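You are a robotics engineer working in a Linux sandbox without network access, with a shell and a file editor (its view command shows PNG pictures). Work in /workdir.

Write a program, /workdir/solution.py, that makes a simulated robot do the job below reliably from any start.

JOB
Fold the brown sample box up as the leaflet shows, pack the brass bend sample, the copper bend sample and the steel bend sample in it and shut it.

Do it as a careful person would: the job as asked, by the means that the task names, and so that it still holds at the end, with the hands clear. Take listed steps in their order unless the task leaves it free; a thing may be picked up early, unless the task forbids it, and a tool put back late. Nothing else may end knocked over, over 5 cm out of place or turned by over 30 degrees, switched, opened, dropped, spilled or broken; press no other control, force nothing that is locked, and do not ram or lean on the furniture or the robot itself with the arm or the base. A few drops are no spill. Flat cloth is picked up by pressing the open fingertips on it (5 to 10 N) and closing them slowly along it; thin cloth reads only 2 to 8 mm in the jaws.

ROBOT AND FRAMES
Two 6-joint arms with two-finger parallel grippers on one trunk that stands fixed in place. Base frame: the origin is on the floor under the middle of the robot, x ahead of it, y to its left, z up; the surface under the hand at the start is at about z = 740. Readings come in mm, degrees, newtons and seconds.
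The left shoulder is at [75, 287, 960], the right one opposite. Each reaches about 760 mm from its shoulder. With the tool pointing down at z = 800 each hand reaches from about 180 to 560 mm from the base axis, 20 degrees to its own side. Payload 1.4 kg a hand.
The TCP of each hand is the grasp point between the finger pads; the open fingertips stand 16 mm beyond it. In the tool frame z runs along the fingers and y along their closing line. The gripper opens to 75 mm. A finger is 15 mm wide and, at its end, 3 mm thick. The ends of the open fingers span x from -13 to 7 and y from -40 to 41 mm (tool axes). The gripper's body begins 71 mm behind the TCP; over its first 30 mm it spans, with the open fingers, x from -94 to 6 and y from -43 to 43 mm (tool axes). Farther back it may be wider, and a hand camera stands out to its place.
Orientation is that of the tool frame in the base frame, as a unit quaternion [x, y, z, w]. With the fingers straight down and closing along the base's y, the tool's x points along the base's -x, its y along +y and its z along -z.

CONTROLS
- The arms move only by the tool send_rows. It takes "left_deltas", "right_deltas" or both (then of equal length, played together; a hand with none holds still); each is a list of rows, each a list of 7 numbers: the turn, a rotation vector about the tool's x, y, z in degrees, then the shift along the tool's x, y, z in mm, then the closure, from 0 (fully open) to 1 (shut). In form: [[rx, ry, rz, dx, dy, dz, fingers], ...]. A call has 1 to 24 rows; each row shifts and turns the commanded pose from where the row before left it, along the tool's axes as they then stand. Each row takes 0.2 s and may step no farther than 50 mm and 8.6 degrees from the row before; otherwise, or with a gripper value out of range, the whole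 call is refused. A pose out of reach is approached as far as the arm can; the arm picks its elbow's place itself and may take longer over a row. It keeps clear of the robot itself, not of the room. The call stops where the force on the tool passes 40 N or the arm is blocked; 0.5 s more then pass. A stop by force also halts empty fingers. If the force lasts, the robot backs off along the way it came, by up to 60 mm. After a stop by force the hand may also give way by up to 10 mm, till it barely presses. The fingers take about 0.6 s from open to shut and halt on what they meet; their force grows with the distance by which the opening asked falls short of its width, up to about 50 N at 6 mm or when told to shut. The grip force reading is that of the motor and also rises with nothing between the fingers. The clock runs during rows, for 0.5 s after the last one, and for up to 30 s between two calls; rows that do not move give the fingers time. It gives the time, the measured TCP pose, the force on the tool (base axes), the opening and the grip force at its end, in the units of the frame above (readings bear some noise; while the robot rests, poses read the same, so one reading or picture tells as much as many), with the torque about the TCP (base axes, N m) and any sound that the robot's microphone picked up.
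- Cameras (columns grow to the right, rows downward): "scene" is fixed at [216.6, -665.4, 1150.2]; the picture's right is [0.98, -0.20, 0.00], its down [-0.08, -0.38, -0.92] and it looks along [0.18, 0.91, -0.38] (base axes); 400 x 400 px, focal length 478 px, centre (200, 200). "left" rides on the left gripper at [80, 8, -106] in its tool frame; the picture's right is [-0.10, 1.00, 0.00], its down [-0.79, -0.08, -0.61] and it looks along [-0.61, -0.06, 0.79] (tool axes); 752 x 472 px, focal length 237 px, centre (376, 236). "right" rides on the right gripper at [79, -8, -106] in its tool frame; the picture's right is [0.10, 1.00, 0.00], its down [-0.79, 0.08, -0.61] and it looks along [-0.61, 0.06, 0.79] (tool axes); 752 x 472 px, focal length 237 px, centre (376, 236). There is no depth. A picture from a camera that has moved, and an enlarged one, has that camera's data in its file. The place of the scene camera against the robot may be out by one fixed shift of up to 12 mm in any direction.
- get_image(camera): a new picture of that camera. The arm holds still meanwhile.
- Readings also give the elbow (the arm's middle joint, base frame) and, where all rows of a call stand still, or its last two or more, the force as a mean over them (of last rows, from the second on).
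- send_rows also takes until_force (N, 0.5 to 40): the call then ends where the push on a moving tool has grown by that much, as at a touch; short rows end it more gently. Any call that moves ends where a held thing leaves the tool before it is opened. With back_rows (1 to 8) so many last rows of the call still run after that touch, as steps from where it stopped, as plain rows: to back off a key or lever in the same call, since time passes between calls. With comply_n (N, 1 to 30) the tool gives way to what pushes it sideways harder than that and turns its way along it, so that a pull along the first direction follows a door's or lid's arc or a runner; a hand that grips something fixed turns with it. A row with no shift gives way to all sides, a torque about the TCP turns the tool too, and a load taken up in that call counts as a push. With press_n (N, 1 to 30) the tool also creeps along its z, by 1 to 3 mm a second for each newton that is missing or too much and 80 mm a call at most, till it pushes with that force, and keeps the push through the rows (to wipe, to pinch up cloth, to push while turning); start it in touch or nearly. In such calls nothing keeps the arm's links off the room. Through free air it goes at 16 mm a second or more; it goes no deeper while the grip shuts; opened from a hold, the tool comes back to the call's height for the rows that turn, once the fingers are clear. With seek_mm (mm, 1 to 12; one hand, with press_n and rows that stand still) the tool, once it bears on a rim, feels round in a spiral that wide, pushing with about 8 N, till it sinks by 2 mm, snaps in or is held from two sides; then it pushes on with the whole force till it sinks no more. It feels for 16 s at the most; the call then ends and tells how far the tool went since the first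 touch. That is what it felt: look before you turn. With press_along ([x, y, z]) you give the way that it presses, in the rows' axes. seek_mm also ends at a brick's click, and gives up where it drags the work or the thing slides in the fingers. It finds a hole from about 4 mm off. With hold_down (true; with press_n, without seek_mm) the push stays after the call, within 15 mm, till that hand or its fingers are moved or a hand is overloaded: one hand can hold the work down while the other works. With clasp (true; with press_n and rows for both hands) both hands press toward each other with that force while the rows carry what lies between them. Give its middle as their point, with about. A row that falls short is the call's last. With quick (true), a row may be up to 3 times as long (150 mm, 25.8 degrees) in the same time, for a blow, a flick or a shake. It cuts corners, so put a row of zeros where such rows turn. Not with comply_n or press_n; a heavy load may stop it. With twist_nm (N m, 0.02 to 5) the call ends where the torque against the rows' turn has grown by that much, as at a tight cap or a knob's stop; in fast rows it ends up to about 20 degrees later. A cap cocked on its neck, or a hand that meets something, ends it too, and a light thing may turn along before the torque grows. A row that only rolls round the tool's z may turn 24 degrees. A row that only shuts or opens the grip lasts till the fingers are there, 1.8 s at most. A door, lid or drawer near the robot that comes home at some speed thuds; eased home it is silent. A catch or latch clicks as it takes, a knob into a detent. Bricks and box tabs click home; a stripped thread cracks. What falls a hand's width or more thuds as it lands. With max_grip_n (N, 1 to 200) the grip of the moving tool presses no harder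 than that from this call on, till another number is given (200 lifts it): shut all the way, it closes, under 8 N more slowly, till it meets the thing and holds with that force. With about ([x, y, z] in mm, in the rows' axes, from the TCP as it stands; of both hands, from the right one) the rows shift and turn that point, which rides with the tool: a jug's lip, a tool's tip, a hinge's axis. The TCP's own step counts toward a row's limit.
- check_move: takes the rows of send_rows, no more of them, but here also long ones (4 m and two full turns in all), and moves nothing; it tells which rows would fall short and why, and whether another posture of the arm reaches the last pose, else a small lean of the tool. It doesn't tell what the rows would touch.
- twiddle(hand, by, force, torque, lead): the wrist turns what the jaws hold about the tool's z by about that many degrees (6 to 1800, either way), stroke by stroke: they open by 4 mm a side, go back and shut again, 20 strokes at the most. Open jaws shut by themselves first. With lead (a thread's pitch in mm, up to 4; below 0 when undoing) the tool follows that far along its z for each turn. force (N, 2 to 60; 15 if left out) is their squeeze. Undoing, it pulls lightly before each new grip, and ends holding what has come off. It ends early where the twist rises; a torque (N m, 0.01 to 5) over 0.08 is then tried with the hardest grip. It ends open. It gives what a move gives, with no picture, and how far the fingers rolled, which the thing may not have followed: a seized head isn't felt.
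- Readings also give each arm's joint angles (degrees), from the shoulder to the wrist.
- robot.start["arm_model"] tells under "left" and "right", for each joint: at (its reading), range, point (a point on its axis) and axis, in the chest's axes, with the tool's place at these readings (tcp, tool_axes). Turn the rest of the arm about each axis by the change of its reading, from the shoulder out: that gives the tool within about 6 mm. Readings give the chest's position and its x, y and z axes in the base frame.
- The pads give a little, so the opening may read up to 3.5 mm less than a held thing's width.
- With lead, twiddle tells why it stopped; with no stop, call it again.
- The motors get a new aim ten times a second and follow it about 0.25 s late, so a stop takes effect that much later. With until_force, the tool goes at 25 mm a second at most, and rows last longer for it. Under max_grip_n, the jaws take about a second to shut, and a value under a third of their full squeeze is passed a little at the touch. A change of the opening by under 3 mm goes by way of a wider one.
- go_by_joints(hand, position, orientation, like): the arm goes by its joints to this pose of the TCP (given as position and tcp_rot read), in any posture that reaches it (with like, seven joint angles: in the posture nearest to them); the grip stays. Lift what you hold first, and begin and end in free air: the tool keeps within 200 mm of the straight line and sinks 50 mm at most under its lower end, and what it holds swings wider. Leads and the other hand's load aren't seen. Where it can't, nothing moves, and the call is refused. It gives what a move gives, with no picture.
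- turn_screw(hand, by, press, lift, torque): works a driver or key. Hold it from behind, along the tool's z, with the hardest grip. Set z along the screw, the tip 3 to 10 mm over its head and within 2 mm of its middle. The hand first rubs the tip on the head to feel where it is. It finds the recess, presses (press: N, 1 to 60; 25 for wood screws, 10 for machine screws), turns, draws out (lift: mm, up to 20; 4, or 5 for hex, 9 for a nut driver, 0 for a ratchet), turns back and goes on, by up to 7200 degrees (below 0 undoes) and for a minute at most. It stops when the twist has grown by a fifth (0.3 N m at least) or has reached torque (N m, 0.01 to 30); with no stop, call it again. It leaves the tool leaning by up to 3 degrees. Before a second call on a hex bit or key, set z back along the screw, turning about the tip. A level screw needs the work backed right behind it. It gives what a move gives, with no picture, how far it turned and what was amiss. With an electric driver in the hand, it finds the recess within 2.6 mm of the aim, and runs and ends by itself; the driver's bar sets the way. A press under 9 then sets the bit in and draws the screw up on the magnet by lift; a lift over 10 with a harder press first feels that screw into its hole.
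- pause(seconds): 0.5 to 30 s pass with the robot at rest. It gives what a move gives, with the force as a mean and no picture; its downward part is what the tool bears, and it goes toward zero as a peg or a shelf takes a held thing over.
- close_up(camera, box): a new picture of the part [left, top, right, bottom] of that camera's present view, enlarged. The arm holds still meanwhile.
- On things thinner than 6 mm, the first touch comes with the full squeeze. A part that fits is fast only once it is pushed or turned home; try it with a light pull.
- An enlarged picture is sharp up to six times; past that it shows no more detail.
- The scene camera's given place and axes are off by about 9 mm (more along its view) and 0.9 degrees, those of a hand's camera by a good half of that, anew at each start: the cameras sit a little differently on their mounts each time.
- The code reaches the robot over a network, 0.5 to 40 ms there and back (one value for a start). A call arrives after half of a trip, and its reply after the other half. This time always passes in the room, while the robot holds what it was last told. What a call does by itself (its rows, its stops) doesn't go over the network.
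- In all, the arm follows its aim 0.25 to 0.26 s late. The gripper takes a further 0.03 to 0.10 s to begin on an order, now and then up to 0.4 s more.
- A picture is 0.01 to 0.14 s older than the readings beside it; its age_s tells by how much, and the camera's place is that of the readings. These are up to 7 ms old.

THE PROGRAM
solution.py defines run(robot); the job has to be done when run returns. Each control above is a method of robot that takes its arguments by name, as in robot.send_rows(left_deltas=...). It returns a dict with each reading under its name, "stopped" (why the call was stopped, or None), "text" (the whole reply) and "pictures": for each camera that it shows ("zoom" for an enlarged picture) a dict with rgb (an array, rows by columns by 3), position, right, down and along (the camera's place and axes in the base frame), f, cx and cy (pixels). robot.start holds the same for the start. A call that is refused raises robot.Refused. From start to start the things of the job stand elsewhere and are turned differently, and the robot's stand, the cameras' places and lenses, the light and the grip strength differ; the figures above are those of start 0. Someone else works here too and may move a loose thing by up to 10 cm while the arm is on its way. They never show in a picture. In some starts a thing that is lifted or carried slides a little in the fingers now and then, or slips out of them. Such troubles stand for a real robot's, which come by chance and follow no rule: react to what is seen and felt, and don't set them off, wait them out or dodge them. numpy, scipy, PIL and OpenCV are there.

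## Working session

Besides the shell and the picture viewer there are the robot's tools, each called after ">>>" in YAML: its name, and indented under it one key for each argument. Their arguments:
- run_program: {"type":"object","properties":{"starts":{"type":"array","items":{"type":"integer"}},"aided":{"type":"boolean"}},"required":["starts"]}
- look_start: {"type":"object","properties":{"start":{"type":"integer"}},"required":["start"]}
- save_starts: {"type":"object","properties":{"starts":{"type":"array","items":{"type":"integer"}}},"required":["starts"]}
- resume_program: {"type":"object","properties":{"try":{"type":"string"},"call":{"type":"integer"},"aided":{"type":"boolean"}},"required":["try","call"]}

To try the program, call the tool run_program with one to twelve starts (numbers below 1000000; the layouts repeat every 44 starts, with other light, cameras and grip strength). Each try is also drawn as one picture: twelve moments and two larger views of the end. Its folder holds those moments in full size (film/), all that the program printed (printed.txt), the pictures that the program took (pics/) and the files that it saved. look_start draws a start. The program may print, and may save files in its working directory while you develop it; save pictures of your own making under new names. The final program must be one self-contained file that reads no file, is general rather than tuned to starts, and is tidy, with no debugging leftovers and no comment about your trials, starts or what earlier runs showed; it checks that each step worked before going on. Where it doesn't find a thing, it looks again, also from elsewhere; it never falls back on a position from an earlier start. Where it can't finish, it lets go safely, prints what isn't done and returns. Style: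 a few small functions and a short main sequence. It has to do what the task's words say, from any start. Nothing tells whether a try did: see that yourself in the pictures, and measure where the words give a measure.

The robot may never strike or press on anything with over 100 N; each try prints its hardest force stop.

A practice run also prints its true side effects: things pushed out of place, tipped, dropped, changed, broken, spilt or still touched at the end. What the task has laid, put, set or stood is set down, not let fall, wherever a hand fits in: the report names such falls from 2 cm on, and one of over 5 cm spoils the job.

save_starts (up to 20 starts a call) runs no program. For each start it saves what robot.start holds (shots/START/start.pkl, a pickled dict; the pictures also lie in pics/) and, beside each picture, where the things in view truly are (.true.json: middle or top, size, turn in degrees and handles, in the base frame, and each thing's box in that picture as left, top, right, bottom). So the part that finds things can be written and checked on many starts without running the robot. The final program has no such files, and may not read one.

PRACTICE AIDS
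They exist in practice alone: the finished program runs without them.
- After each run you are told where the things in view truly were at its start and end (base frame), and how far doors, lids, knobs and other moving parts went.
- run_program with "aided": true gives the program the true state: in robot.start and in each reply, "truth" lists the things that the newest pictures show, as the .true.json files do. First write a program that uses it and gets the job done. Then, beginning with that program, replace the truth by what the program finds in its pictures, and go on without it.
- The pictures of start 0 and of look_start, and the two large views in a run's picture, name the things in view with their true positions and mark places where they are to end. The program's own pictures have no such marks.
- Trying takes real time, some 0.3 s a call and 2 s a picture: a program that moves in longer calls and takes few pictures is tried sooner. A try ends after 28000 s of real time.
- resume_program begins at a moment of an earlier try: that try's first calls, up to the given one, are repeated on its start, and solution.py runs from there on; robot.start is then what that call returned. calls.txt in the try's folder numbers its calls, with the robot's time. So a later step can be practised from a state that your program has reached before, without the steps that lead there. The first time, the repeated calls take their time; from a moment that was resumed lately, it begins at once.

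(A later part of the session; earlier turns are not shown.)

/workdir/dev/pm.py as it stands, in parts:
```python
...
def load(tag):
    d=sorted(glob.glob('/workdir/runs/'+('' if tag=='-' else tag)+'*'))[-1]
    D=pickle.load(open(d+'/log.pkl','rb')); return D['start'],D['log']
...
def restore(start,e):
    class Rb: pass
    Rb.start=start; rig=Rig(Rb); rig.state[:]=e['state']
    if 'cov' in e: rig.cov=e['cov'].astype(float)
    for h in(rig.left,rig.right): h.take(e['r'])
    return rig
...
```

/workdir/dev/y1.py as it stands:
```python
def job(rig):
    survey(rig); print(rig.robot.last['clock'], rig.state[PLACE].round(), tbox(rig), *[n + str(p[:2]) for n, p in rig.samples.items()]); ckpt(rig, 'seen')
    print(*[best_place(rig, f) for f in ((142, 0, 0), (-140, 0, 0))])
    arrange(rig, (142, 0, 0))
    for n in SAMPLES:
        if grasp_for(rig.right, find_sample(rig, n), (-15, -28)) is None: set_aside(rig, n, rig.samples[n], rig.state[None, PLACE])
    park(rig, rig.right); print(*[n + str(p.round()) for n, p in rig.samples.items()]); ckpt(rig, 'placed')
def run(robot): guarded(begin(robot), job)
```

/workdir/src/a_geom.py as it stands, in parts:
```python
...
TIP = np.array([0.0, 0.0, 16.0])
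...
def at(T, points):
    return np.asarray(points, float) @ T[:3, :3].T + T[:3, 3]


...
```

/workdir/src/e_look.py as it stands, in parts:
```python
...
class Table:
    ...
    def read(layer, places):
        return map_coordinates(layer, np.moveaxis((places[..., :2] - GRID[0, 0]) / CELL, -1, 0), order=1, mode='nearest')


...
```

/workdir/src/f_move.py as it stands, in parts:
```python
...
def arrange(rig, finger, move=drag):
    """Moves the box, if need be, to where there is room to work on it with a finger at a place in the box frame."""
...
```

>>> run_program:
  starts: [2,10,15,17,18,19]
  aided: true

```text
start 2: the program ran to its end; ended at 153 s after 163 calls; force stops 0; side effects: none; picture: runs/068_start2/film.png
truly, at the start (base frame, mm): brown sample box middle [380.0, -23.0, 741.0], turned 35.0 degrees; brass bend sample middle [658.0, -166.0, 749.0], turned -63.0 degrees; brown sample box inside top [379.0, -21.0, 743.0], turned 35.0 degrees; copper bend sample middle [608.0, -285.0, 749.0], turned 27.0 degrees; steel bend sample middle [381.0, -221.0, 751.0], turned -172.0 degrees; brown sample box left back ear middle [232.0, 7.0, 741.0], turned to 0.0 degrees (shut 90.0, open 0.0); brown sample box back wall middle [317.0, 67.0, 741.0], turned to -0.0 degrees (shut 90.0, open 0.0); brown sample box left front ear middle [358.0, -173.0, 741.0], turned to -0.0 degrees (shut 90.0, open 0.0); brown sample box left side middle [294.0, -83.0, 741.0], turned to -0.0 degrees (shut 90.0, open 0.0); brown sample box left lid wing middle [178.0, 101.0, 741.0], turned to -0.0 degrees (shut 90.0, open 0.0); brown sample box lid middle [257.0, 153.0, 741.0], turned to -0.0 degrees (shut 90.0, open 0.0); brown sample box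 inner wall middle [476.0, -159.0, 741.0], turned to -0.0 degrees (shut 90.0, open 0.0); brown sample box right back ear middle [403.0, 127.0, 741.0], turned to 0.0 degrees (shut 90.0, open 0.0); brown sample box wall top middle [460.0, -136.0, 741.0], turned to -0.0 degrees (shut 90.0, open 0.0); brown sample box front wall middle [443.0, -112.0, 741.0], turned to -0.0 degrees (shut 90.0, open 0.0); brown sample box right lid wing middle [332.0, 210.0, 741.0], turned to 0.0 degrees (shut 90.0, open 0.0)
truly, at the end (base frame, mm): brown sample box middle [408.0, 122.0, 741.0], turned 10.0 degrees; brass bend sample middle [568.0, -189.0, 749.0], turned -63.0 degrees; brown sample box inside top [408.0, 124.0, 743.0], turned 10.0 degrees; copper bend sample middle [608.0, -285.0, 749.0], turned 27.0 degrees; steel bend sample middle [386.0, -271.0, 749.0], turned -175.0 degrees; brown sample box left lid wing middle [278.0, 320.0, 742.0], turned to 0.2 degrees (shut 90.0, open 0.0); brown sample box lid flap middle [354.0, 432.0, 742.0], turned to 0.2 degrees (shut 90.0, open 0.0); brown sample box lid middle [371.0, 333.0, 741.0], turned to -0.0 degrees (shut 90.0, open 0.0); brown sample box right lid wing middle [464.0, 353.0, 742.0], turned to 0.5 degrees (shut 90.0, open 0.0); brown sample box left back ear middle [287.0, 212.0, 742.0], turned to 0.2 degrees (shut 90.0, open 0.0); brown sample box back wall middle [389.0, 231.0, 742.0], turned to 0.0 degrees (shut 90.0, open 0.0); brown sample box right back ear middle [492.0, 248.0, 742.0], turned to 0.2 degrees (shut 90.0, open 0.0); brown sample box left side middle [305.0, 104.0, 742.0], turned to 0.3 degrees (shut 90.0, open 0.0); brown sample box right side middle [511.0, 140.0, 742.0], turned to 0.2 degrees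 (shut 90.0, open 0.0); brown sample box inner wall middle [437.0, -42.0, 742.0], turned to 0.0 degrees (shut 90.0, open 0.0); brown sample box left front ear middle [324.0, -4.0, 742.0], turned to 0.2 degrees (shut 90.0, open 0.0)
truly, parts that move: brown sample box left back ear turns from 90 (shut) to 0 (open) degrees: 0 at the start, 0 to 0.2 on the way, 0.2 at the end; brown sample box back wall turns from 90 (shut) to 0 (open) degrees: -0 at the start, -0.1 to -0 on the way, 0 at the end; brown sample box left front ear turns from 90 (shut) to 0 (open) degrees: -0 at the start, -0.1 to 0.2 on the way, 0.2 at the end; brown sample box left side turns from 90 (shut) to 0 (open) degrees: -0 at the start, -0 to 0.3 on the way, 0.3 at the end; brown sample box left lid wing turns from 90 (shut) to 0 (open) degrees: -0 at the start, -0 to 0.2 on the way, 0.2 at the end; brown sample box lid turns from 90 (shut) to 0 (open) degrees: -0 at the start, -0 to 0.1 on the way, -0 at the end; brown sample box inner wall turns from 90 (shut) to 0 (open) degrees: -0 at the start, -0 to -0 on the way, 0 at the end; brown sample box right back ear turns from 90 (shut) to 0 (open) degrees: 0 at the start, 0 to 0.2 on the way, 0.2 at the end
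55.1 [374. -24.  35.] [380. -23.  35.] copper[ 600. -276.] brass[ 644. -160.] steel[ 372. -228.]
CKPT seen 60
(array([401., 140.,   0.]), np.float64(30.0)) (array([405., 140.,   0.]), np.float64(15.0))
69 take steel h-1 g36
131 rake [ 650. -167.  116.] [ 568. -184.]
copper[ 598. -282.   28.] brass[ 562. -190.  119.] steel[ 381. -272.    5.]
CKPT placed 163

start 10: the program ran to its end; ended at 221 s after 225 calls; force stops 0; side effects: gift brass is still touched; picture: runs/068_start10/film.png
truly, at the start (base frame, mm): brown sample box middle [415.0, 276.0, 742.0], turned -7.0 degrees; brass bend sample middle [592.0, 27.0, 749.0], turned -100.0 degrees; brown sample box inside top [415.0, 278.0, 743.0], turned -7.0 degrees; copper bend sample middle [459.0, -43.0, 749.0], turned -160.0 degrees; steel bend sample middle [627.0, -51.0, 749.0], turned -106.0 degrees; brown sample box left side middle [311.0, 290.0, 742.0], turned to -0.0 degrees (shut 90.0, open 0.0); brown sample box left front ear middle [297.0, 180.0, 742.0], turned to 0.0 degrees (shut 90.0, open 0.0); brown sample box left back ear middle [325.0, 398.0, 742.0], turned to -0.0 degrees (shut 90.0, open 0.0); brown sample box front wall middle [401.0, 167.0, 742.0], turned to 0.0 degrees (shut 90.0, open 0.0); brown sample box wall top middle [397.0, 138.0, 742.0], turned to 0.0 degrees (shut 90.0, open 0.0); brown sample box back wall middle [429.0, 385.0, 742.0], turned to -0.1 degrees (shut 90.0, open 0.0); brown sample box inner wall middle [393.0, 110.0, 742.0], turned to 0.0 degrees (shut 90.0, open 0.0); brown sample box right side middle [519.0, 262.0, 742.0], turned to -0.0 degrees (shut 90.0, open 0.0); brown sample box right front ear middle [504.0, 153.0, 742.0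], turned to 0.0 degrees (shut 90.0, open 0.0); brown sample box left lid wing middle [350.0, 504.0, 741.0], turned to 0.0 degrees (shut 90.0, open 0.0); brown sample box right back ear middle [533.0, 371.0, 742.0], turned to -0.0 degrees (shut 90.0, open 0.0)
truly, at the end (base frame, mm): brown sample box middle [352.0, 142.0, 741.0], turned -14.0 degrees; brass bend sample middle [378.0, -93.0, 751.0], turned -100.0 degrees; brown sample box inside top [352.0, 144.0, 743.0], turned -14.0 degrees; copper bend sample middle [535.0, -107.0, 749.0], turned -157.0 degrees; steel bend sample middle [627.0, -51.0, 749.0], turned -106.0 degrees; brown sample box inner wall middle [311.0, -20.0, 742.0], turned to -0.0 degrees (shut 90.0, open 0.0); brown sample box right front ear middle [426.0, 10.0, 742.0], turned to -0.0 degrees (shut 90.0, open 0.0); brown sample box wall top middle [318.0, 8.0, 742.0], turned to -0.0 degrees (shut 90.0, open 0.0); brown sample box front wall middle [325.0, 36.0, 742.0], turned to 0.0 degrees (shut 90.0, open 0.0); brown sample box left lid wing middle [314.0, 376.0, 742.0], turned to 0.3 degrees (shut 90.0, open 0.0); brown sample box left front ear middle [224.0, 61.0, 742.0], turned to 0.1 degrees (shut 90.0, open 0.0); brown sample box right side middle [453.0, 117.0, 742.0], turned to 0.3 degrees (shut 90.0, open 0.0); brown sample box left back ear middle [277.0, 274.0, 742.0], turned to 0.1 degrees (shut 90.0, open 0.0); brown sample box lid middle [404.0, 350.0, 741.0], turned to -0.0 degrees (shut 90.0, open 0.0); brown sample box lid flap middle [429.0, 447.0, 742.0], turned to 0.3 degrees (shut 90.0, open 0.0); brown sample box back wall middle [379.0, 249.0, 741.0], turned to 0.0 degrees (shut 90.0, open 0.0)
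truly, parts that move: brown sample box left side turns from 90 (shut) to 0 (open) degrees: -0 at the start, -0 to 0.2 on the way, 0.2 at the end; brown sample box left front ear turns from 90 (shut) to 0 (open) degrees: 0 at the start, 0 to 0.1 on the way, 0.1 at the end; brown sample box left back ear turns from 90 (shut) to 0 (open) degrees: -0 at the start, -0 to 0.1 on the way, 0.1 at the end; brown sample box front wall turns from 90 (shut) to 0 (open) degrees: 0 at the start, 0 to 0 on the way, 0 at the end; brown sample box wall top turns from 90 (shut) to 0 (open) degrees: 0 at the start, 0 to 0 on the way, -0 at the end; brown sample box back wall turns from 90 (shut) to 0 (open) degrees: -0.1 at the start, -0.1 to 0 on the way, 0 at the end; brown sample box inner wall turns from 90 (shut) to 0 (open) degrees: 0 at the start, 0 to 0 on the way, -0 at the end; brown sample box right side turns from 90 (shut) to 0 (open) degrees: -0 at the start, -0 to 0.3 on the way, 0.3 at the end
  look right (9, 102) [-8.6  4.7 -0.2] [422.4 273.8  -6.9]
  look right (39, 123) [-0.6 -0.  17.3] [427.1 274.2  -7.9]
56.2 [391. 279.  -7.] [415. 276.  -7.] copper[456. -40.] brass[592.  28.] steel[628. -56.]
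CKPT seen 60
(array([401., 140.,   0.]), np.float64(30.0)) (array([405., 140.,   0.]), np.float64(15.0))
  saw copper [444. -41.  23.] err [ 9. -1.  3.] tilt 0
72 take copper h-1 g26
  saw copper [ 519. -104.   26.] err [7. 0. 3.] tilt 0
  look left (14, 120) [-21.4 -26.5   0. ] [420.6 159.6  -9.5]
  saw brass [575.  30.  78.] err [-25.   3.  -2.] tilt 0
113 rake [575.  30.  78.] [ 328. -120.]
  saw brass [629.  78.  78.] err [-30.   3.  -2.] tilt 0
  saw copper [ 518. -104.   26.] err [-25.   2.   3.] tilt 0
  saw brass [632.  77.  75.] err [-25.   1.  -5.] tilt 0
200 rake [632.  77.  75.] [ 312. -120.]
TROUBLE 220.9 right hand would fall short: row 9 (row 9: the arm would meet the robot's body; short by 9.0 mm and 1.0 degrees; no clear posture reaches the last pose from here; it does with the tool turned by [-11. ['line 1499, in job', 'line 1063, in set_aside', 'line 1493, in rake']

start 15: the program ran to its end; ended at 195 s after 231 calls; force stops 0; side effects: none; picture: runs/068_start15/film.png
truly, at the start (base frame, mm): brown sample box middle [447.0, 9.0, 742.0], turned -4.0 degrees; brass bend sample middle [391.0, -248.0, 749.0], turned 61.0 degrees; brown sample box inside top [447.0, 11.0, 743.0], turned -4.0 degrees; copper bend sample middle [396.0, -131.0, 752.0], turned -81.0 degrees; steel bend sample middle [257.0, -196.0, 749.0], turned 49.0 degrees; brown sample box left back ear middle [351.0, 126.0, 741.0], turned to 0.0 degrees (shut 90.0, open 0.0); brown sample box left side middle [342.0, 17.0, 741.0], turned to 0.0 degrees (shut 90.0, open 0.0); brown sample box back wall middle [455.0, 119.0, 741.0], turned to -0.0 degrees (shut 90.0, open 0.0); brown sample box inner wall middle [434.0, -157.0, 741.0], turned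 to 0.0 degrees (shut 90.0, open 0.0); brown sample box left front ear middle [334.0, -92.0, 742.0], turned to 0.0 degrees (shut 90.0, open 0.0); brown sample box wall top middle [436.0, -129.0, 741.0], turned to 0.0 degrees (shut 90.0, open 0.0); brown sample box left lid wing middle [369.0, 233.0, 741.0], turned to 0.0 degrees (shut 90.0, open 0.0); brown sample box front wall middle [438.0, -100.0, 741.0], turned to -0.0 degrees (shut 90.0, open 0.0); brown sample box lid middle [463.0, 223.0, 741.0], turned to 0.0 degrees (shut 90.0, open 0.0); brown sample box right back ear middle [559.0, 110.0, 742.0], turned to 0.0 degrees (shut 90.0, open 0.0); brown sample box right side middle [551.0, 1.0, 742.0], turned to -0.0 degrees (shut 90.0, open 0.0)
truly, at the end (base frame, mm): brown sample box middle [413.0, 121.0, 742.0], turned -2.0 degrees; brass bend sample middle [359.0, -266.0, 749.0], turned 6.0 degrees; brown sample box inside top [413.0, 123.0, 743.0], turned -2.0 degrees; copper bend sample middle [542.0, -243.0, 749.0], turned -173.0 degrees; steel bend sample middle [279.0, -168.0, 749.0], turned 80.0 degrees; brown sample box left lid wing middle [324.0, 341.0, 742.0], turned to 0.4 degrees (shut 90.0, open 0.0); brown sample box lid middle [418.0, 335.0, 741.0], turned to 0.0 degrees (shut 90.0, open 0.0); brown sample box lid flap middle [421.0, 435.0, 742.0], turned to 0.3 degrees (shut 90.0, open 0.0); brown sample box left back ear middle [311.0, 233.0, 742.0], turned to 0.2 degrees (shut 90.0, open 0.0); brown sample box back wall middle [415.0, 231.0, 742.0], turned to -0.0 degrees (shut 90.0, open 0.0); brown sample box right lid wing middle [513.0, 336.0, 742.0], turned to 0.4 degrees (shut 90.0, open 0.0); brown sample box left side middle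 [308.0, 124.0, 742.0], turned to 0.2 degrees (shut 90.0, open 0.0); brown sample box right back ear middle [520.0, 227.0, 742.0], turned to 0.2 degrees (shut 90.0, open 0.0); brown sample box inner wall middle [408.0, -46.0, 742.0], turned to 0.0 degrees (shut 90.0, open 0.0); brown sample box wall top middle [409.0, -18.0, 742.0], turned to 0.0 degrees (shut 90.0, open 0.0); brown sample box right side middle [517.0, 118.0, 742.0], turned to 0.2 degrees (shut 90.0, open 0.0)
truly, parts that move: brown sample box left back ear turns from 90 (shut) to 0 (open) degrees: 0 at the start, 0 to 0.2 on the way, 0.2 at the end; brown sample box left side turns from 90 (shut) to 0 (open) degrees: 0 at the start, 0 to 0.2 on the way, 0.2 at the end; brown sample box back wall turns from 90 (shut) to 0 (open) degrees: -0 at the start, -0 to -0 on the way, -0 at the end; brown sample box inner wall turns from 90 (shut) to 0 (open) degrees: 0 at the start, 0 to 0.1 on the way, 0 at the end; brown sample box left front ear turns from 90 (shut) to 0 (open) degrees: 0 at the start, 0 to 0 on the way, 0 at the end; brown sample box wall top turns from 90 (shut) to 0 (open) degrees: 0 at the start, 0 to 0 on the way, 0 at the end; brown sample box left lid wing turns from 90 (shut) to 0 (open) degrees: 0 at the start, 0 to 0.4 on the way, 0.4 at the end; brown sample box front wall turns from 90 (shut) to 0 (open) degrees: -0 at the start, -0 to -0 on the way, 0 at the end
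55.6 [440.  12.  -4.] [447.   9.  -4.] copper[ 396. -132.] brass[ 392. -240.] steel[ 252. -196.]
CKPT seen 60
(array([401., 140.,   0.]), np.float64(30.0)) (array([405., 140.,   0.]), np.float64(15.0))
70 take brass h-2 g31
99 take copper h-0 g26
177 take steel h1 g37
copper[ 536. -239.    9.] brass[ 354. -263.    7.] steel[ 273. -167.   79.]
CKPT placed 231

start 17: the program ran to its end; ended at 58 s after 64 calls; force stops 0; side effects: none; picture: runs/068_start17/film.png
truly, at the start (base frame, mm): brown sample box middle [286.0, 229.0, 741.0], turned -9.0 degrees; brass bend sample middle [438.0, -103.0, 749.0], turned -159.0 degrees; brown sample box inside top [287.0, 231.0, 743.0], turned -9.0 degrees; copper bend sample middle [211.0, -69.0, 749.0], turned -111.0 degrees; steel bend sample middle [340.0, -74.0, 749.0], turned 4.0 degrees; brown sample box right side middle [390.0, 213.0, 741.0], turned to -0.0 degrees (shut 90.0, open 0.0); brown sample box inner wall middle [262.0, 64.0, 741.0], turned to -0.0 degrees (shut 90.0, open 0.0); brown sample box back wall middle [303.0, 338.0, 741.0], turned to -0.0 degrees (shut 90.0, open 0.0); brown sample box front wall middle [270.0, 120.0, 741.0], turned to -0.0 degrees (shut 90.0, open 0.0); brown sample box right back ear middle [406.0, 322.0, 741.0], turned to 0.0 degrees (shut 90.0, open 0.0); brown sample box right front ear middle [373.0, 105.0, 741.0], turned to -0.0 degrees (shut 90.0, open 0.0); brown sample box wall top middle [266.0, 92.0, 741.0], turned to -0.0 degrees (shut 90.0, open 0.0); brown sample box left side middle [183.0, 244.0, 741.0], turned to -0.0 degrees (shut 90.0, open 0.0); brown sample box left back ear middle [199.0, 352.0, 741.0], turned to 0.0 degrees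 (shut 90.0, open 0.0); brown sample box left front ear middle [167.0, 136.0, 741.0], turned to -0.0 degrees (shut 90.0, open 0.0); brown sample box lid middle [318.0, 441.0, 741.0], turned to 0.0 degrees (shut 90.0, open 0.0)
truly, at the end (base frame, mm): brown sample box middle [286.0, 229.0, 741.0], turned -9.0 degrees; brass bend sample middle [438.0, -103.0, 749.0], turned -159.0 degrees; brown sample box inside top [287.0, 231.0, 743.0], turned -9.0 degrees; copper bend sample middle [211.0, -69.0, 749.0], turned -111.0 degrees; steel bend sample middle [340.0, -74.0, 749.0], turned 4.0 degrees; brown sample box inner wall middle [262.0, 64.0, 741.0], turned to -0.0 degrees (shut 90.0, open 0.0); brown sample box wall top middle [266.0, 92.0, 741.0], turned to -0.0 degrees (shut 90.0, open 0.0); brown sample box front wall middle [270.0, 120.0, 741.0], turned to -0.0 degrees (shut 90.0, open 0.0); brown sample box right front ear middle [373.0, 105.0, 741.0], turned to -0.0 degrees (shut 90.0, open 0.0); brown sample box left front ear middle [167.0, 136.0, 741.0], turned to -0.0 degrees (shut 90.0, open 0.0); brown sample box back wall middle [303.0, 338.0, 741.0], turned to -0.0 degrees (shut 90.0, open 0.0); brown sample box lid middle [318.0, 441.0, 741.0], turned to 0.0 degrees (shut 90.0, open 0.0); brown sample box left back ear middle [199.0, 352.0, 741.0], turned to 0.0 degrees (shut 90.0, open 0.0); brown sample box left lid wing middle [225.0, 458.0, 741.0], turned to 0.0 degrees (shut 90.0, open 0.0); brown sample box right back ear middle [406.0, 322.0, 741.0], turned to 0.0 degrees (shut 90.0, open 0.0); brown sample box right lid wing middle [412.0, 430.0, 741.0], turned to 0.0 degrees (shut 90.0, open 0.0)
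truly, parts that move: brown sample box right side turns from 90 (shut) to 0 (open) degrees: -0 at the start, -0 to -0 on the way, -0 at the end; brown sample box inner wall turns from 90 (shut) to 0 (open) degrees: -0 at the start, -0 to -0 on the way, -0 at the end; brown sample box back wall turns from 90 (shut) to 0 (open) degrees: -0 at the start, -0 to -0 on the way, -0 at the end; brown sample box front wall turns from 90 (shut) to 0 (open) degrees: -0 at the start, -0 to -0 on the way, -0 at the end; brown sample box right back ear turns from 90 (shut) to 0 (open) degrees: 0 at the start, 0 to 0 on the way, 0 at the end; brown sample box right front ear turns from 90 (shut) to 0 (open) degrees: -0 at the start, -0 to -0 on the way, -0 at the end; brown sample box wall top turns from 90 (shut) to 0 (open) degrees: -0 at the start, -0 to -0 on the way, -0 at the end; brown sample box left side turns from 90 (shut) to 0 (open) degrees: -0 at the start, -0 to -0 on the way, -0 at the end
54.1 [281. 229.  -9.] [286. 229.  -9.] copper[220. -68.] brass[ 436. -100.] steel[336. -76.]
CKPT seen 60
(array([365., 110.,   6.]), np.float64(14.381723403930664)) (array([389.,  90.,  12.]), np.float64(-0.4943826198577881))
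58 rake [206. -68.  70.] [ 264. -152.]
TROUBLE 57.7 right hand would fall short: row 9, 10, 11, 12 (row 9: the arm would meet the robot's body; short by 4.0 mm and 6.0 degrees; no clear posture reaches the last pose from here; it does with the tool tur ['line 1497, in job', 'line 968, in arrange', 'line 1055, in clear_away']

start 18: the program ran to its end; ended at 172 s after 243 calls; force stops 0; side effects: none; picture: runs/068_start18/film.png
truly, at the start (base frame, mm): brown sample box middle [521.0, 148.0, 741.0], turned 11.0 degrees; brass bend sample middle [419.0, -74.0, 749.0], turned 178.0 degrees; brown sample box inside top [521.0, 150.0, 743.0], turned 11.0 degrees; copper bend sample middle [507.0, -75.0, 751.0], turned 147.0 degrees; steel bend sample middle [727.0, -99.0, 749.0], turned 60.0 degrees; brown sample box left back ear middle [398.0, 235.0, 741.0], turned to 0.0 degrees (shut 90.0, open 0.0); brown sample box left side middle [419.0, 128.0, 741.0], turned to 0.0 degrees (shut 90.0, open 0.0); brown sample box left lid wing middle [387.0, 344.0, 741.0], turned to 0.0 degrees (shut 90.0, open 0.0); brown sample box back wall middle [500.0, 256.0, 741.0], turned to 0.0 degrees (shut 90.0, open 0.0); brown sample box left front ear middle [440.0, 20.0, 741.0], turned to -0.0 degrees (shut 90.0, open 0.0); brown sample box lid middle [480.0, 359.0, 741.0], turned to 0.0 degrees (shut 90.0, open 0.0); brown sample box front wall middle [543.0, 41.0, 742.0], turned to 0.0 degrees (shut 90.0, open 0.0); brown sample box wall top middle [548.0, 12.0, 742.0], turned to -0.0 degrees (shut 90.0, open 0.0); brown sample box right back ear middle [603.0, 276.0, 741.0], turned to 0.0 degrees (shut 90.0, open 0.0); brown sample box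 right side middle [624.0, 169.0, 742.0], turned to -0.0 degrees (shut 90.0, open 0.0); brown sample box inner wall middle [554.0, -15.0, 741.0], turned to -0.0 degrees (shut 90.0, open 0.0)
truly, at the end (base frame, mm): brown sample box middle [521.0, 149.0, 742.0], turned 11.0 degrees; brass bend sample middle [600.0, -171.0, 749.0], turned -166.0 degrees; brown sample box inside top [521.0, 150.0, 743.0], turned 11.0 degrees; copper bend sample middle [514.0, -69.0, 751.0], turned 153.0 degrees; steel bend sample middle [727.0, -99.0, 749.0], turned 60.0 degrees; brown sample box inner wall middle [554.0, -15.0, 742.0], turned to -0.0 degrees (shut 90.0, open 0.0); brown sample box wall top middle [548.0, 13.0, 742.0], turned to -0.0 degrees (shut 90.0, open 0.0); brown sample box left lid wing middle [387.0, 344.0, 742.0], turned to 0.0 degrees (shut 90.0, open 0.0); brown sample box front wall middle [543.0, 41.0, 742.0], turned to 0.0 degrees (shut 90.0, open 0.0); brown sample box left front ear middle [440.0, 20.0, 742.0], turned to 0.0 degrees (shut 90.0, open 0.0); brown sample box lid flap middle [460.0, 457.0, 741.0], turned to -0.0 degrees (shut 90.0, open 0.0); brown sample box right front ear middle [645.0, 61.0, 742.0], turned to -0.0 degrees (shut 90.0, open 0.0); brown sample box lid middle [480.0, 359.0, 741.0], turned to 0.0 degrees (shut 90.0, open 0.0); brown sample box left back ear middle [398.0, 235.0, 742.0], turned to 0.0 degrees (shut 90.0, open 0.0); brown sample box back wall middle [500.0, 256.0, 741.0], turned to -0.0 degrees (shut 90.0, open 0.0); brown sample box right lid wing middle [571.0, 380.0, 742.0], turned to -0.0 degrees (shut 90.0, open 0.0)
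truly, parts that move: brown sample box left back ear turns from 90 (shut) to 0 (open) degrees: 0 at the start, 0 to 0 on the way, 0 at the end; brown sample box left side turns from 90 (shut) to 0 (open) degrees: 0 at the start, 0 to 0 on the way, 0 at the end; brown sample box left lid wing turns from 90 (shut) to 0 (open) degrees: 0 at the start, 0 to 0 on the way, 0 at the end; brown sample box back wall turns from 90 (shut) to 0 (open) degrees: 0 at the start, 0 to 0 on the way, -0 at the end; brown sample box left front ear turns from 90 (shut) to 0 (open) degrees: -0 at the start, -0 to -0 on the way, 0 at the end; brown sample box lid turns from 90 (shut) to 0 (open) degrees: 0 at the start, 0 to 0 on the way, 0 at the end; brown sample box front wall turns from 90 (shut) to 0 (open) degrees: 0 at the start, 0 to 0 on the way, 0 at the end; brown sample box wall top turns from 90 (shut) to 0 (open) degrees: -0 at the start, -0 to -0 on the way, -0 at the end
55.8 [514. 149.  11.] [521. 148.  11.] copper[504. -76.] brass[416. -72.] steel[ 724. -104.]
CKPT seen 60
(array([401., 140.,   0.]), np.float64(15.0)) (array([405., 140.,   0.]), np.float64(15.0))
73 take brass h-3 g31
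!! 76.9 stopped in row 11 (right hand): the held thing left the tool; the commanded pose is now the measured one
97 take brass h16 g56
111 take brass h14 g55
126 take brass h15 g56
140 take brass h14 g56
158 take brass h0 g31
TROUBLE 171.9 the brass sample stays in the way ['line 1497, in job', 'line 968, in arrange', 'line 1056, in clear_away']

start 19: the program ran to its end; ended at 173 s after 191 calls; force stops 0; side effects: none; picture: runs/068_start19/film.png
truly, at the start (base frame, mm): brown sample box middle [422.0, 109.0, 742.0], turned 60.0 degrees; brass bend sample middle [483.0, -129.0, 749.0], turned -67.0 degrees; brown sample box inside top [421.0, 110.0, 743.0], turned 60.0 degrees; copper bend sample middle [587.0, -200.0, 749.0], turned -133.0 degrees; steel bend sample middle [398.0, -204.0, 749.0], turned 139.0 degrees; brown sample box left back ear middle [275.0, 74.0, 742.0], turned to -0.0 degrees (shut 90.0, open 0.0); brown sample box left side middle [370.0, 19.0, 742.0], turned to -0.0 degrees (shut 90.0, open 0.0); brown sample box left lid wing middle [187.0, 137.0, 741.0], turned to 0.0 degrees (shut 90.0, open 0.0); brown sample box back wall middle [327.0, 164.0, 742.0], turned to -0.1 degrees (shut 90.0, open 0.0); brown sample box lid middle [236.0, 217.0, 741.0], turned to 0.1 degrees (shut 90.0, open 0.0); brown sample box right back ear middle [380.0, 255.0, 742.0], turned to -0.0 degrees (shut 90.0, open 0.0); brown sample box left front ear middle [465.0, -36.0, 742.0], turned to -0.0 degrees (shut 90.0, open 0.0); brown sample box right lid wing middle [281.0, 300.0, 741.0], turned to 0.0 degrees (shut 90.0, open 0.0); brown sample box lid flap middle [150.0, 266.0, 741.0], turned to -0.0 degrees (shut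 90.0, open 0.0); brown sample box right side middle [474.0, 200.0, 742.0], turned to -0.0 degrees (shut 90.0, open 0.0); brown sample box front wall middle [517.0, 55.0, 742.0], turned to -0.1 degrees (shut 90.0, open 0.0)
truly, at the end (base frame, mm): brown sample box middle [410.0, 132.0, 742.0], turned 11.0 degrees; brass bend sample middle [492.0, -202.0, 749.0], turned 14.0 degrees; brown sample box inside top [409.0, 134.0, 743.0], turned 11.0 degrees; copper bend sample middle [587.0, -200.0, 749.0], turned -133.0 degrees; steel bend sample middle [398.0, -204.0, 749.0], turned 139.0 degrees; brown sample box left lid wing middle [276.0, 328.0, 742.0], turned to 0.5 degrees (shut 90.0, open 0.0); brown sample box lid middle [369.0, 342.0, 741.0], turned to 0.0 degrees (shut 90.0, open 0.0); brown sample box lid flap middle [351.0, 440.0, 742.0], turned to 0.6 degrees (shut 90.0, open 0.0); brown sample box right lid wing middle [461.0, 363.0, 742.0], turned to 0.4 degrees (shut 90.0, open 0.0); brown sample box left back ear middle [286.0, 220.0, 742.0], turned to 0.2 degrees (shut 90.0, open 0.0); brown sample box back wall middle [389.0, 240.0, 742.0], turned to -0.0 degrees (shut 90.0, open 0.0); brown sample box right back ear middle [492.0, 259.0, 742.0], turned to 0.3 degrees (shut 90.0, open 0.0); brown sample box left side middle [307.0, 112.0, 742.0], turned to 0.4 degrees (shut 90.0, open 0.0); blue model gripper middle [340.0, 670.0, 753.0], turned 90.0 degrees; brown sample box right side middle [512.0, 151.0, 742.0], turned to 0.3 degrees (shut 90.0, open 0.0); brown sample box inner wall middle [441.0, -32.0, 742.0], turned to 0.0 degrees (shut 90.0, open 0.0)
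truly, parts that move: brown sample box left back ear turns from 90 (shut) to 0 (open) degrees: -0 at the start, -0 to 0.2 on the way, 0.2 at the end; brown sample box left side turns from 90 (shut) to 0 (open) degrees: -0 at the start, -0 to 0.4 on the way, 0.4 at the end; brown sample box left lid wing turns from 90 (shut) to 0 (open) degrees: 0 at the start, 0 to 0.5 on the way, 0.5 at the end; brown sample box back wall turns from 90 (shut) to 0 (open) degrees: -0.1 at the start, -0.1 to -0 on the way, -0 at the end; brown sample box lid turns from 90 (shut) to 0 (open) degrees: 0.1 at the start, -0 to 0.1 on the way, 0 at the end; brown sample box right back ear turns from 90 (shut) to 0 (open) degrees: -0 at the start, -0 to 0.3 on the way, 0.3 at the end; brown sample box left front ear turns from 90 (shut) to 0 (open) degrees: -0 at the start, -0 to -0 on the way, 0 at the end; brown sample box right lid wing turns from 90 (shut) to 0 (open) degrees: 0 at the start, 0 to 1 on the way, 0.4 at the end
56.6 [413. 114.  60.] [422. 109.  60.] copper[ 572. -192.] brass[ 472. -120.] steel[ 392. -196.]
CKPT seen 60
(array([401., 140.,   0.]), np.float64(30.0)) (array([405., 140.,   0.]), np.float64(15.0))
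77 take brass h-2 g32
copper[ 577. -192.   46.] brass[ 482. -196.   15.] steel[ 390. -198.  -43.]
CKPT placed 191
```

```bash
cd /workdir
python3 - <<'E'
import sys; sys.argv=['x']; exec(open('/workdir/dev/pm.py').read().split("if __name__")[0])
start,L=load('068_start18')
for e in L:
    if 69<e['r']['clock']<99:
        rig=restore(start,e); print('%.1f'%e['r']['clock'],e['kind'][:4],(at(rig.right.pose,TIP)-(0,0,740)).round(),(at(e['arms']['right']['goal'],TIP)-(0,0,740)).round(),round(rig.right.gap),round(rig.right.grip),e['r'].get('heard') or '')
E
python3 dev/pm.py 068_start18 "18:24" 3
```

```text
69.5 send [409. -74.   2.] [411. -73.   5.] 56 0 
70.5 send [411. -73.   5.] [411. -73.   5.] 56 0 
72.6 send [411. -73.   6.] [411. -73.   5.] 31 27 
74.1 send [412. -73.  38.] [411. -73.  39.] 31 27 
76.9 send [ 577. -173.   26.] [ 584. -176.   39.] 0 0 
78.0 send [ 584. -169.   31.] [ 584. -176.   39.] 0 0 
79.1 send [ 590. -169.   43.] [ 584. -176.   39.] 0 0 
80.2 send [ 590. -170.   50.] [ 584. -176.   39.] 0 0 
81.2 send [ 591. -174.   51.] [ 584. -176.   39.] 0 0 
82.3 send [ 590. -174.   78.] [ 584. -176.   78.] 0 0 
84.5 send [455. -40.  88.] [449. -49.  85.] 75 0 
84.5 get_ [455. -40.  88.] [449. -49.  85.] 75 0 
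86.3 send [ 552. -111.   93.] [ 545. -113.   85.] 75 0 
86.3 get_ [ 552. -111.   93.] [ 545. -113.   85.] 75 0 
87.5 send [ 552. -110.   93.] [ 545. -112.   85.] 75 0 
87.5 get_ [ 552. -110.   93.] [ 545. -112.   85.] 75 0 
88.7 send [ 513. -125.   69.] [ 509. -124.   65.] 57 0 
90.0 send [ 518. -123.   33.] [ 509. -124.   28.] 57 0 
90.9 send [ 516. -121.   32.] [ 509. -124.   28.] 57 0 
91.8 send [ 515. -122.   31.] [ 509. -124.   28.] 57 0 
93.0 send [ 516. -121.   21.] [ 509. -124.   13.] 56 0 
93.9 send [ 516. -121.   20.] [ 509. -124.   13.] 56 0 
94.8 send [ 517. -123.   20.] [ 509. -124.   13.] 56 0 
97.1 send [ 517. -121.   19.] [ 509. -124.   -6.] 56 0 
98.8 send [ 508. -124.   38.] [ 509. -124.   39.] 57 0 
```

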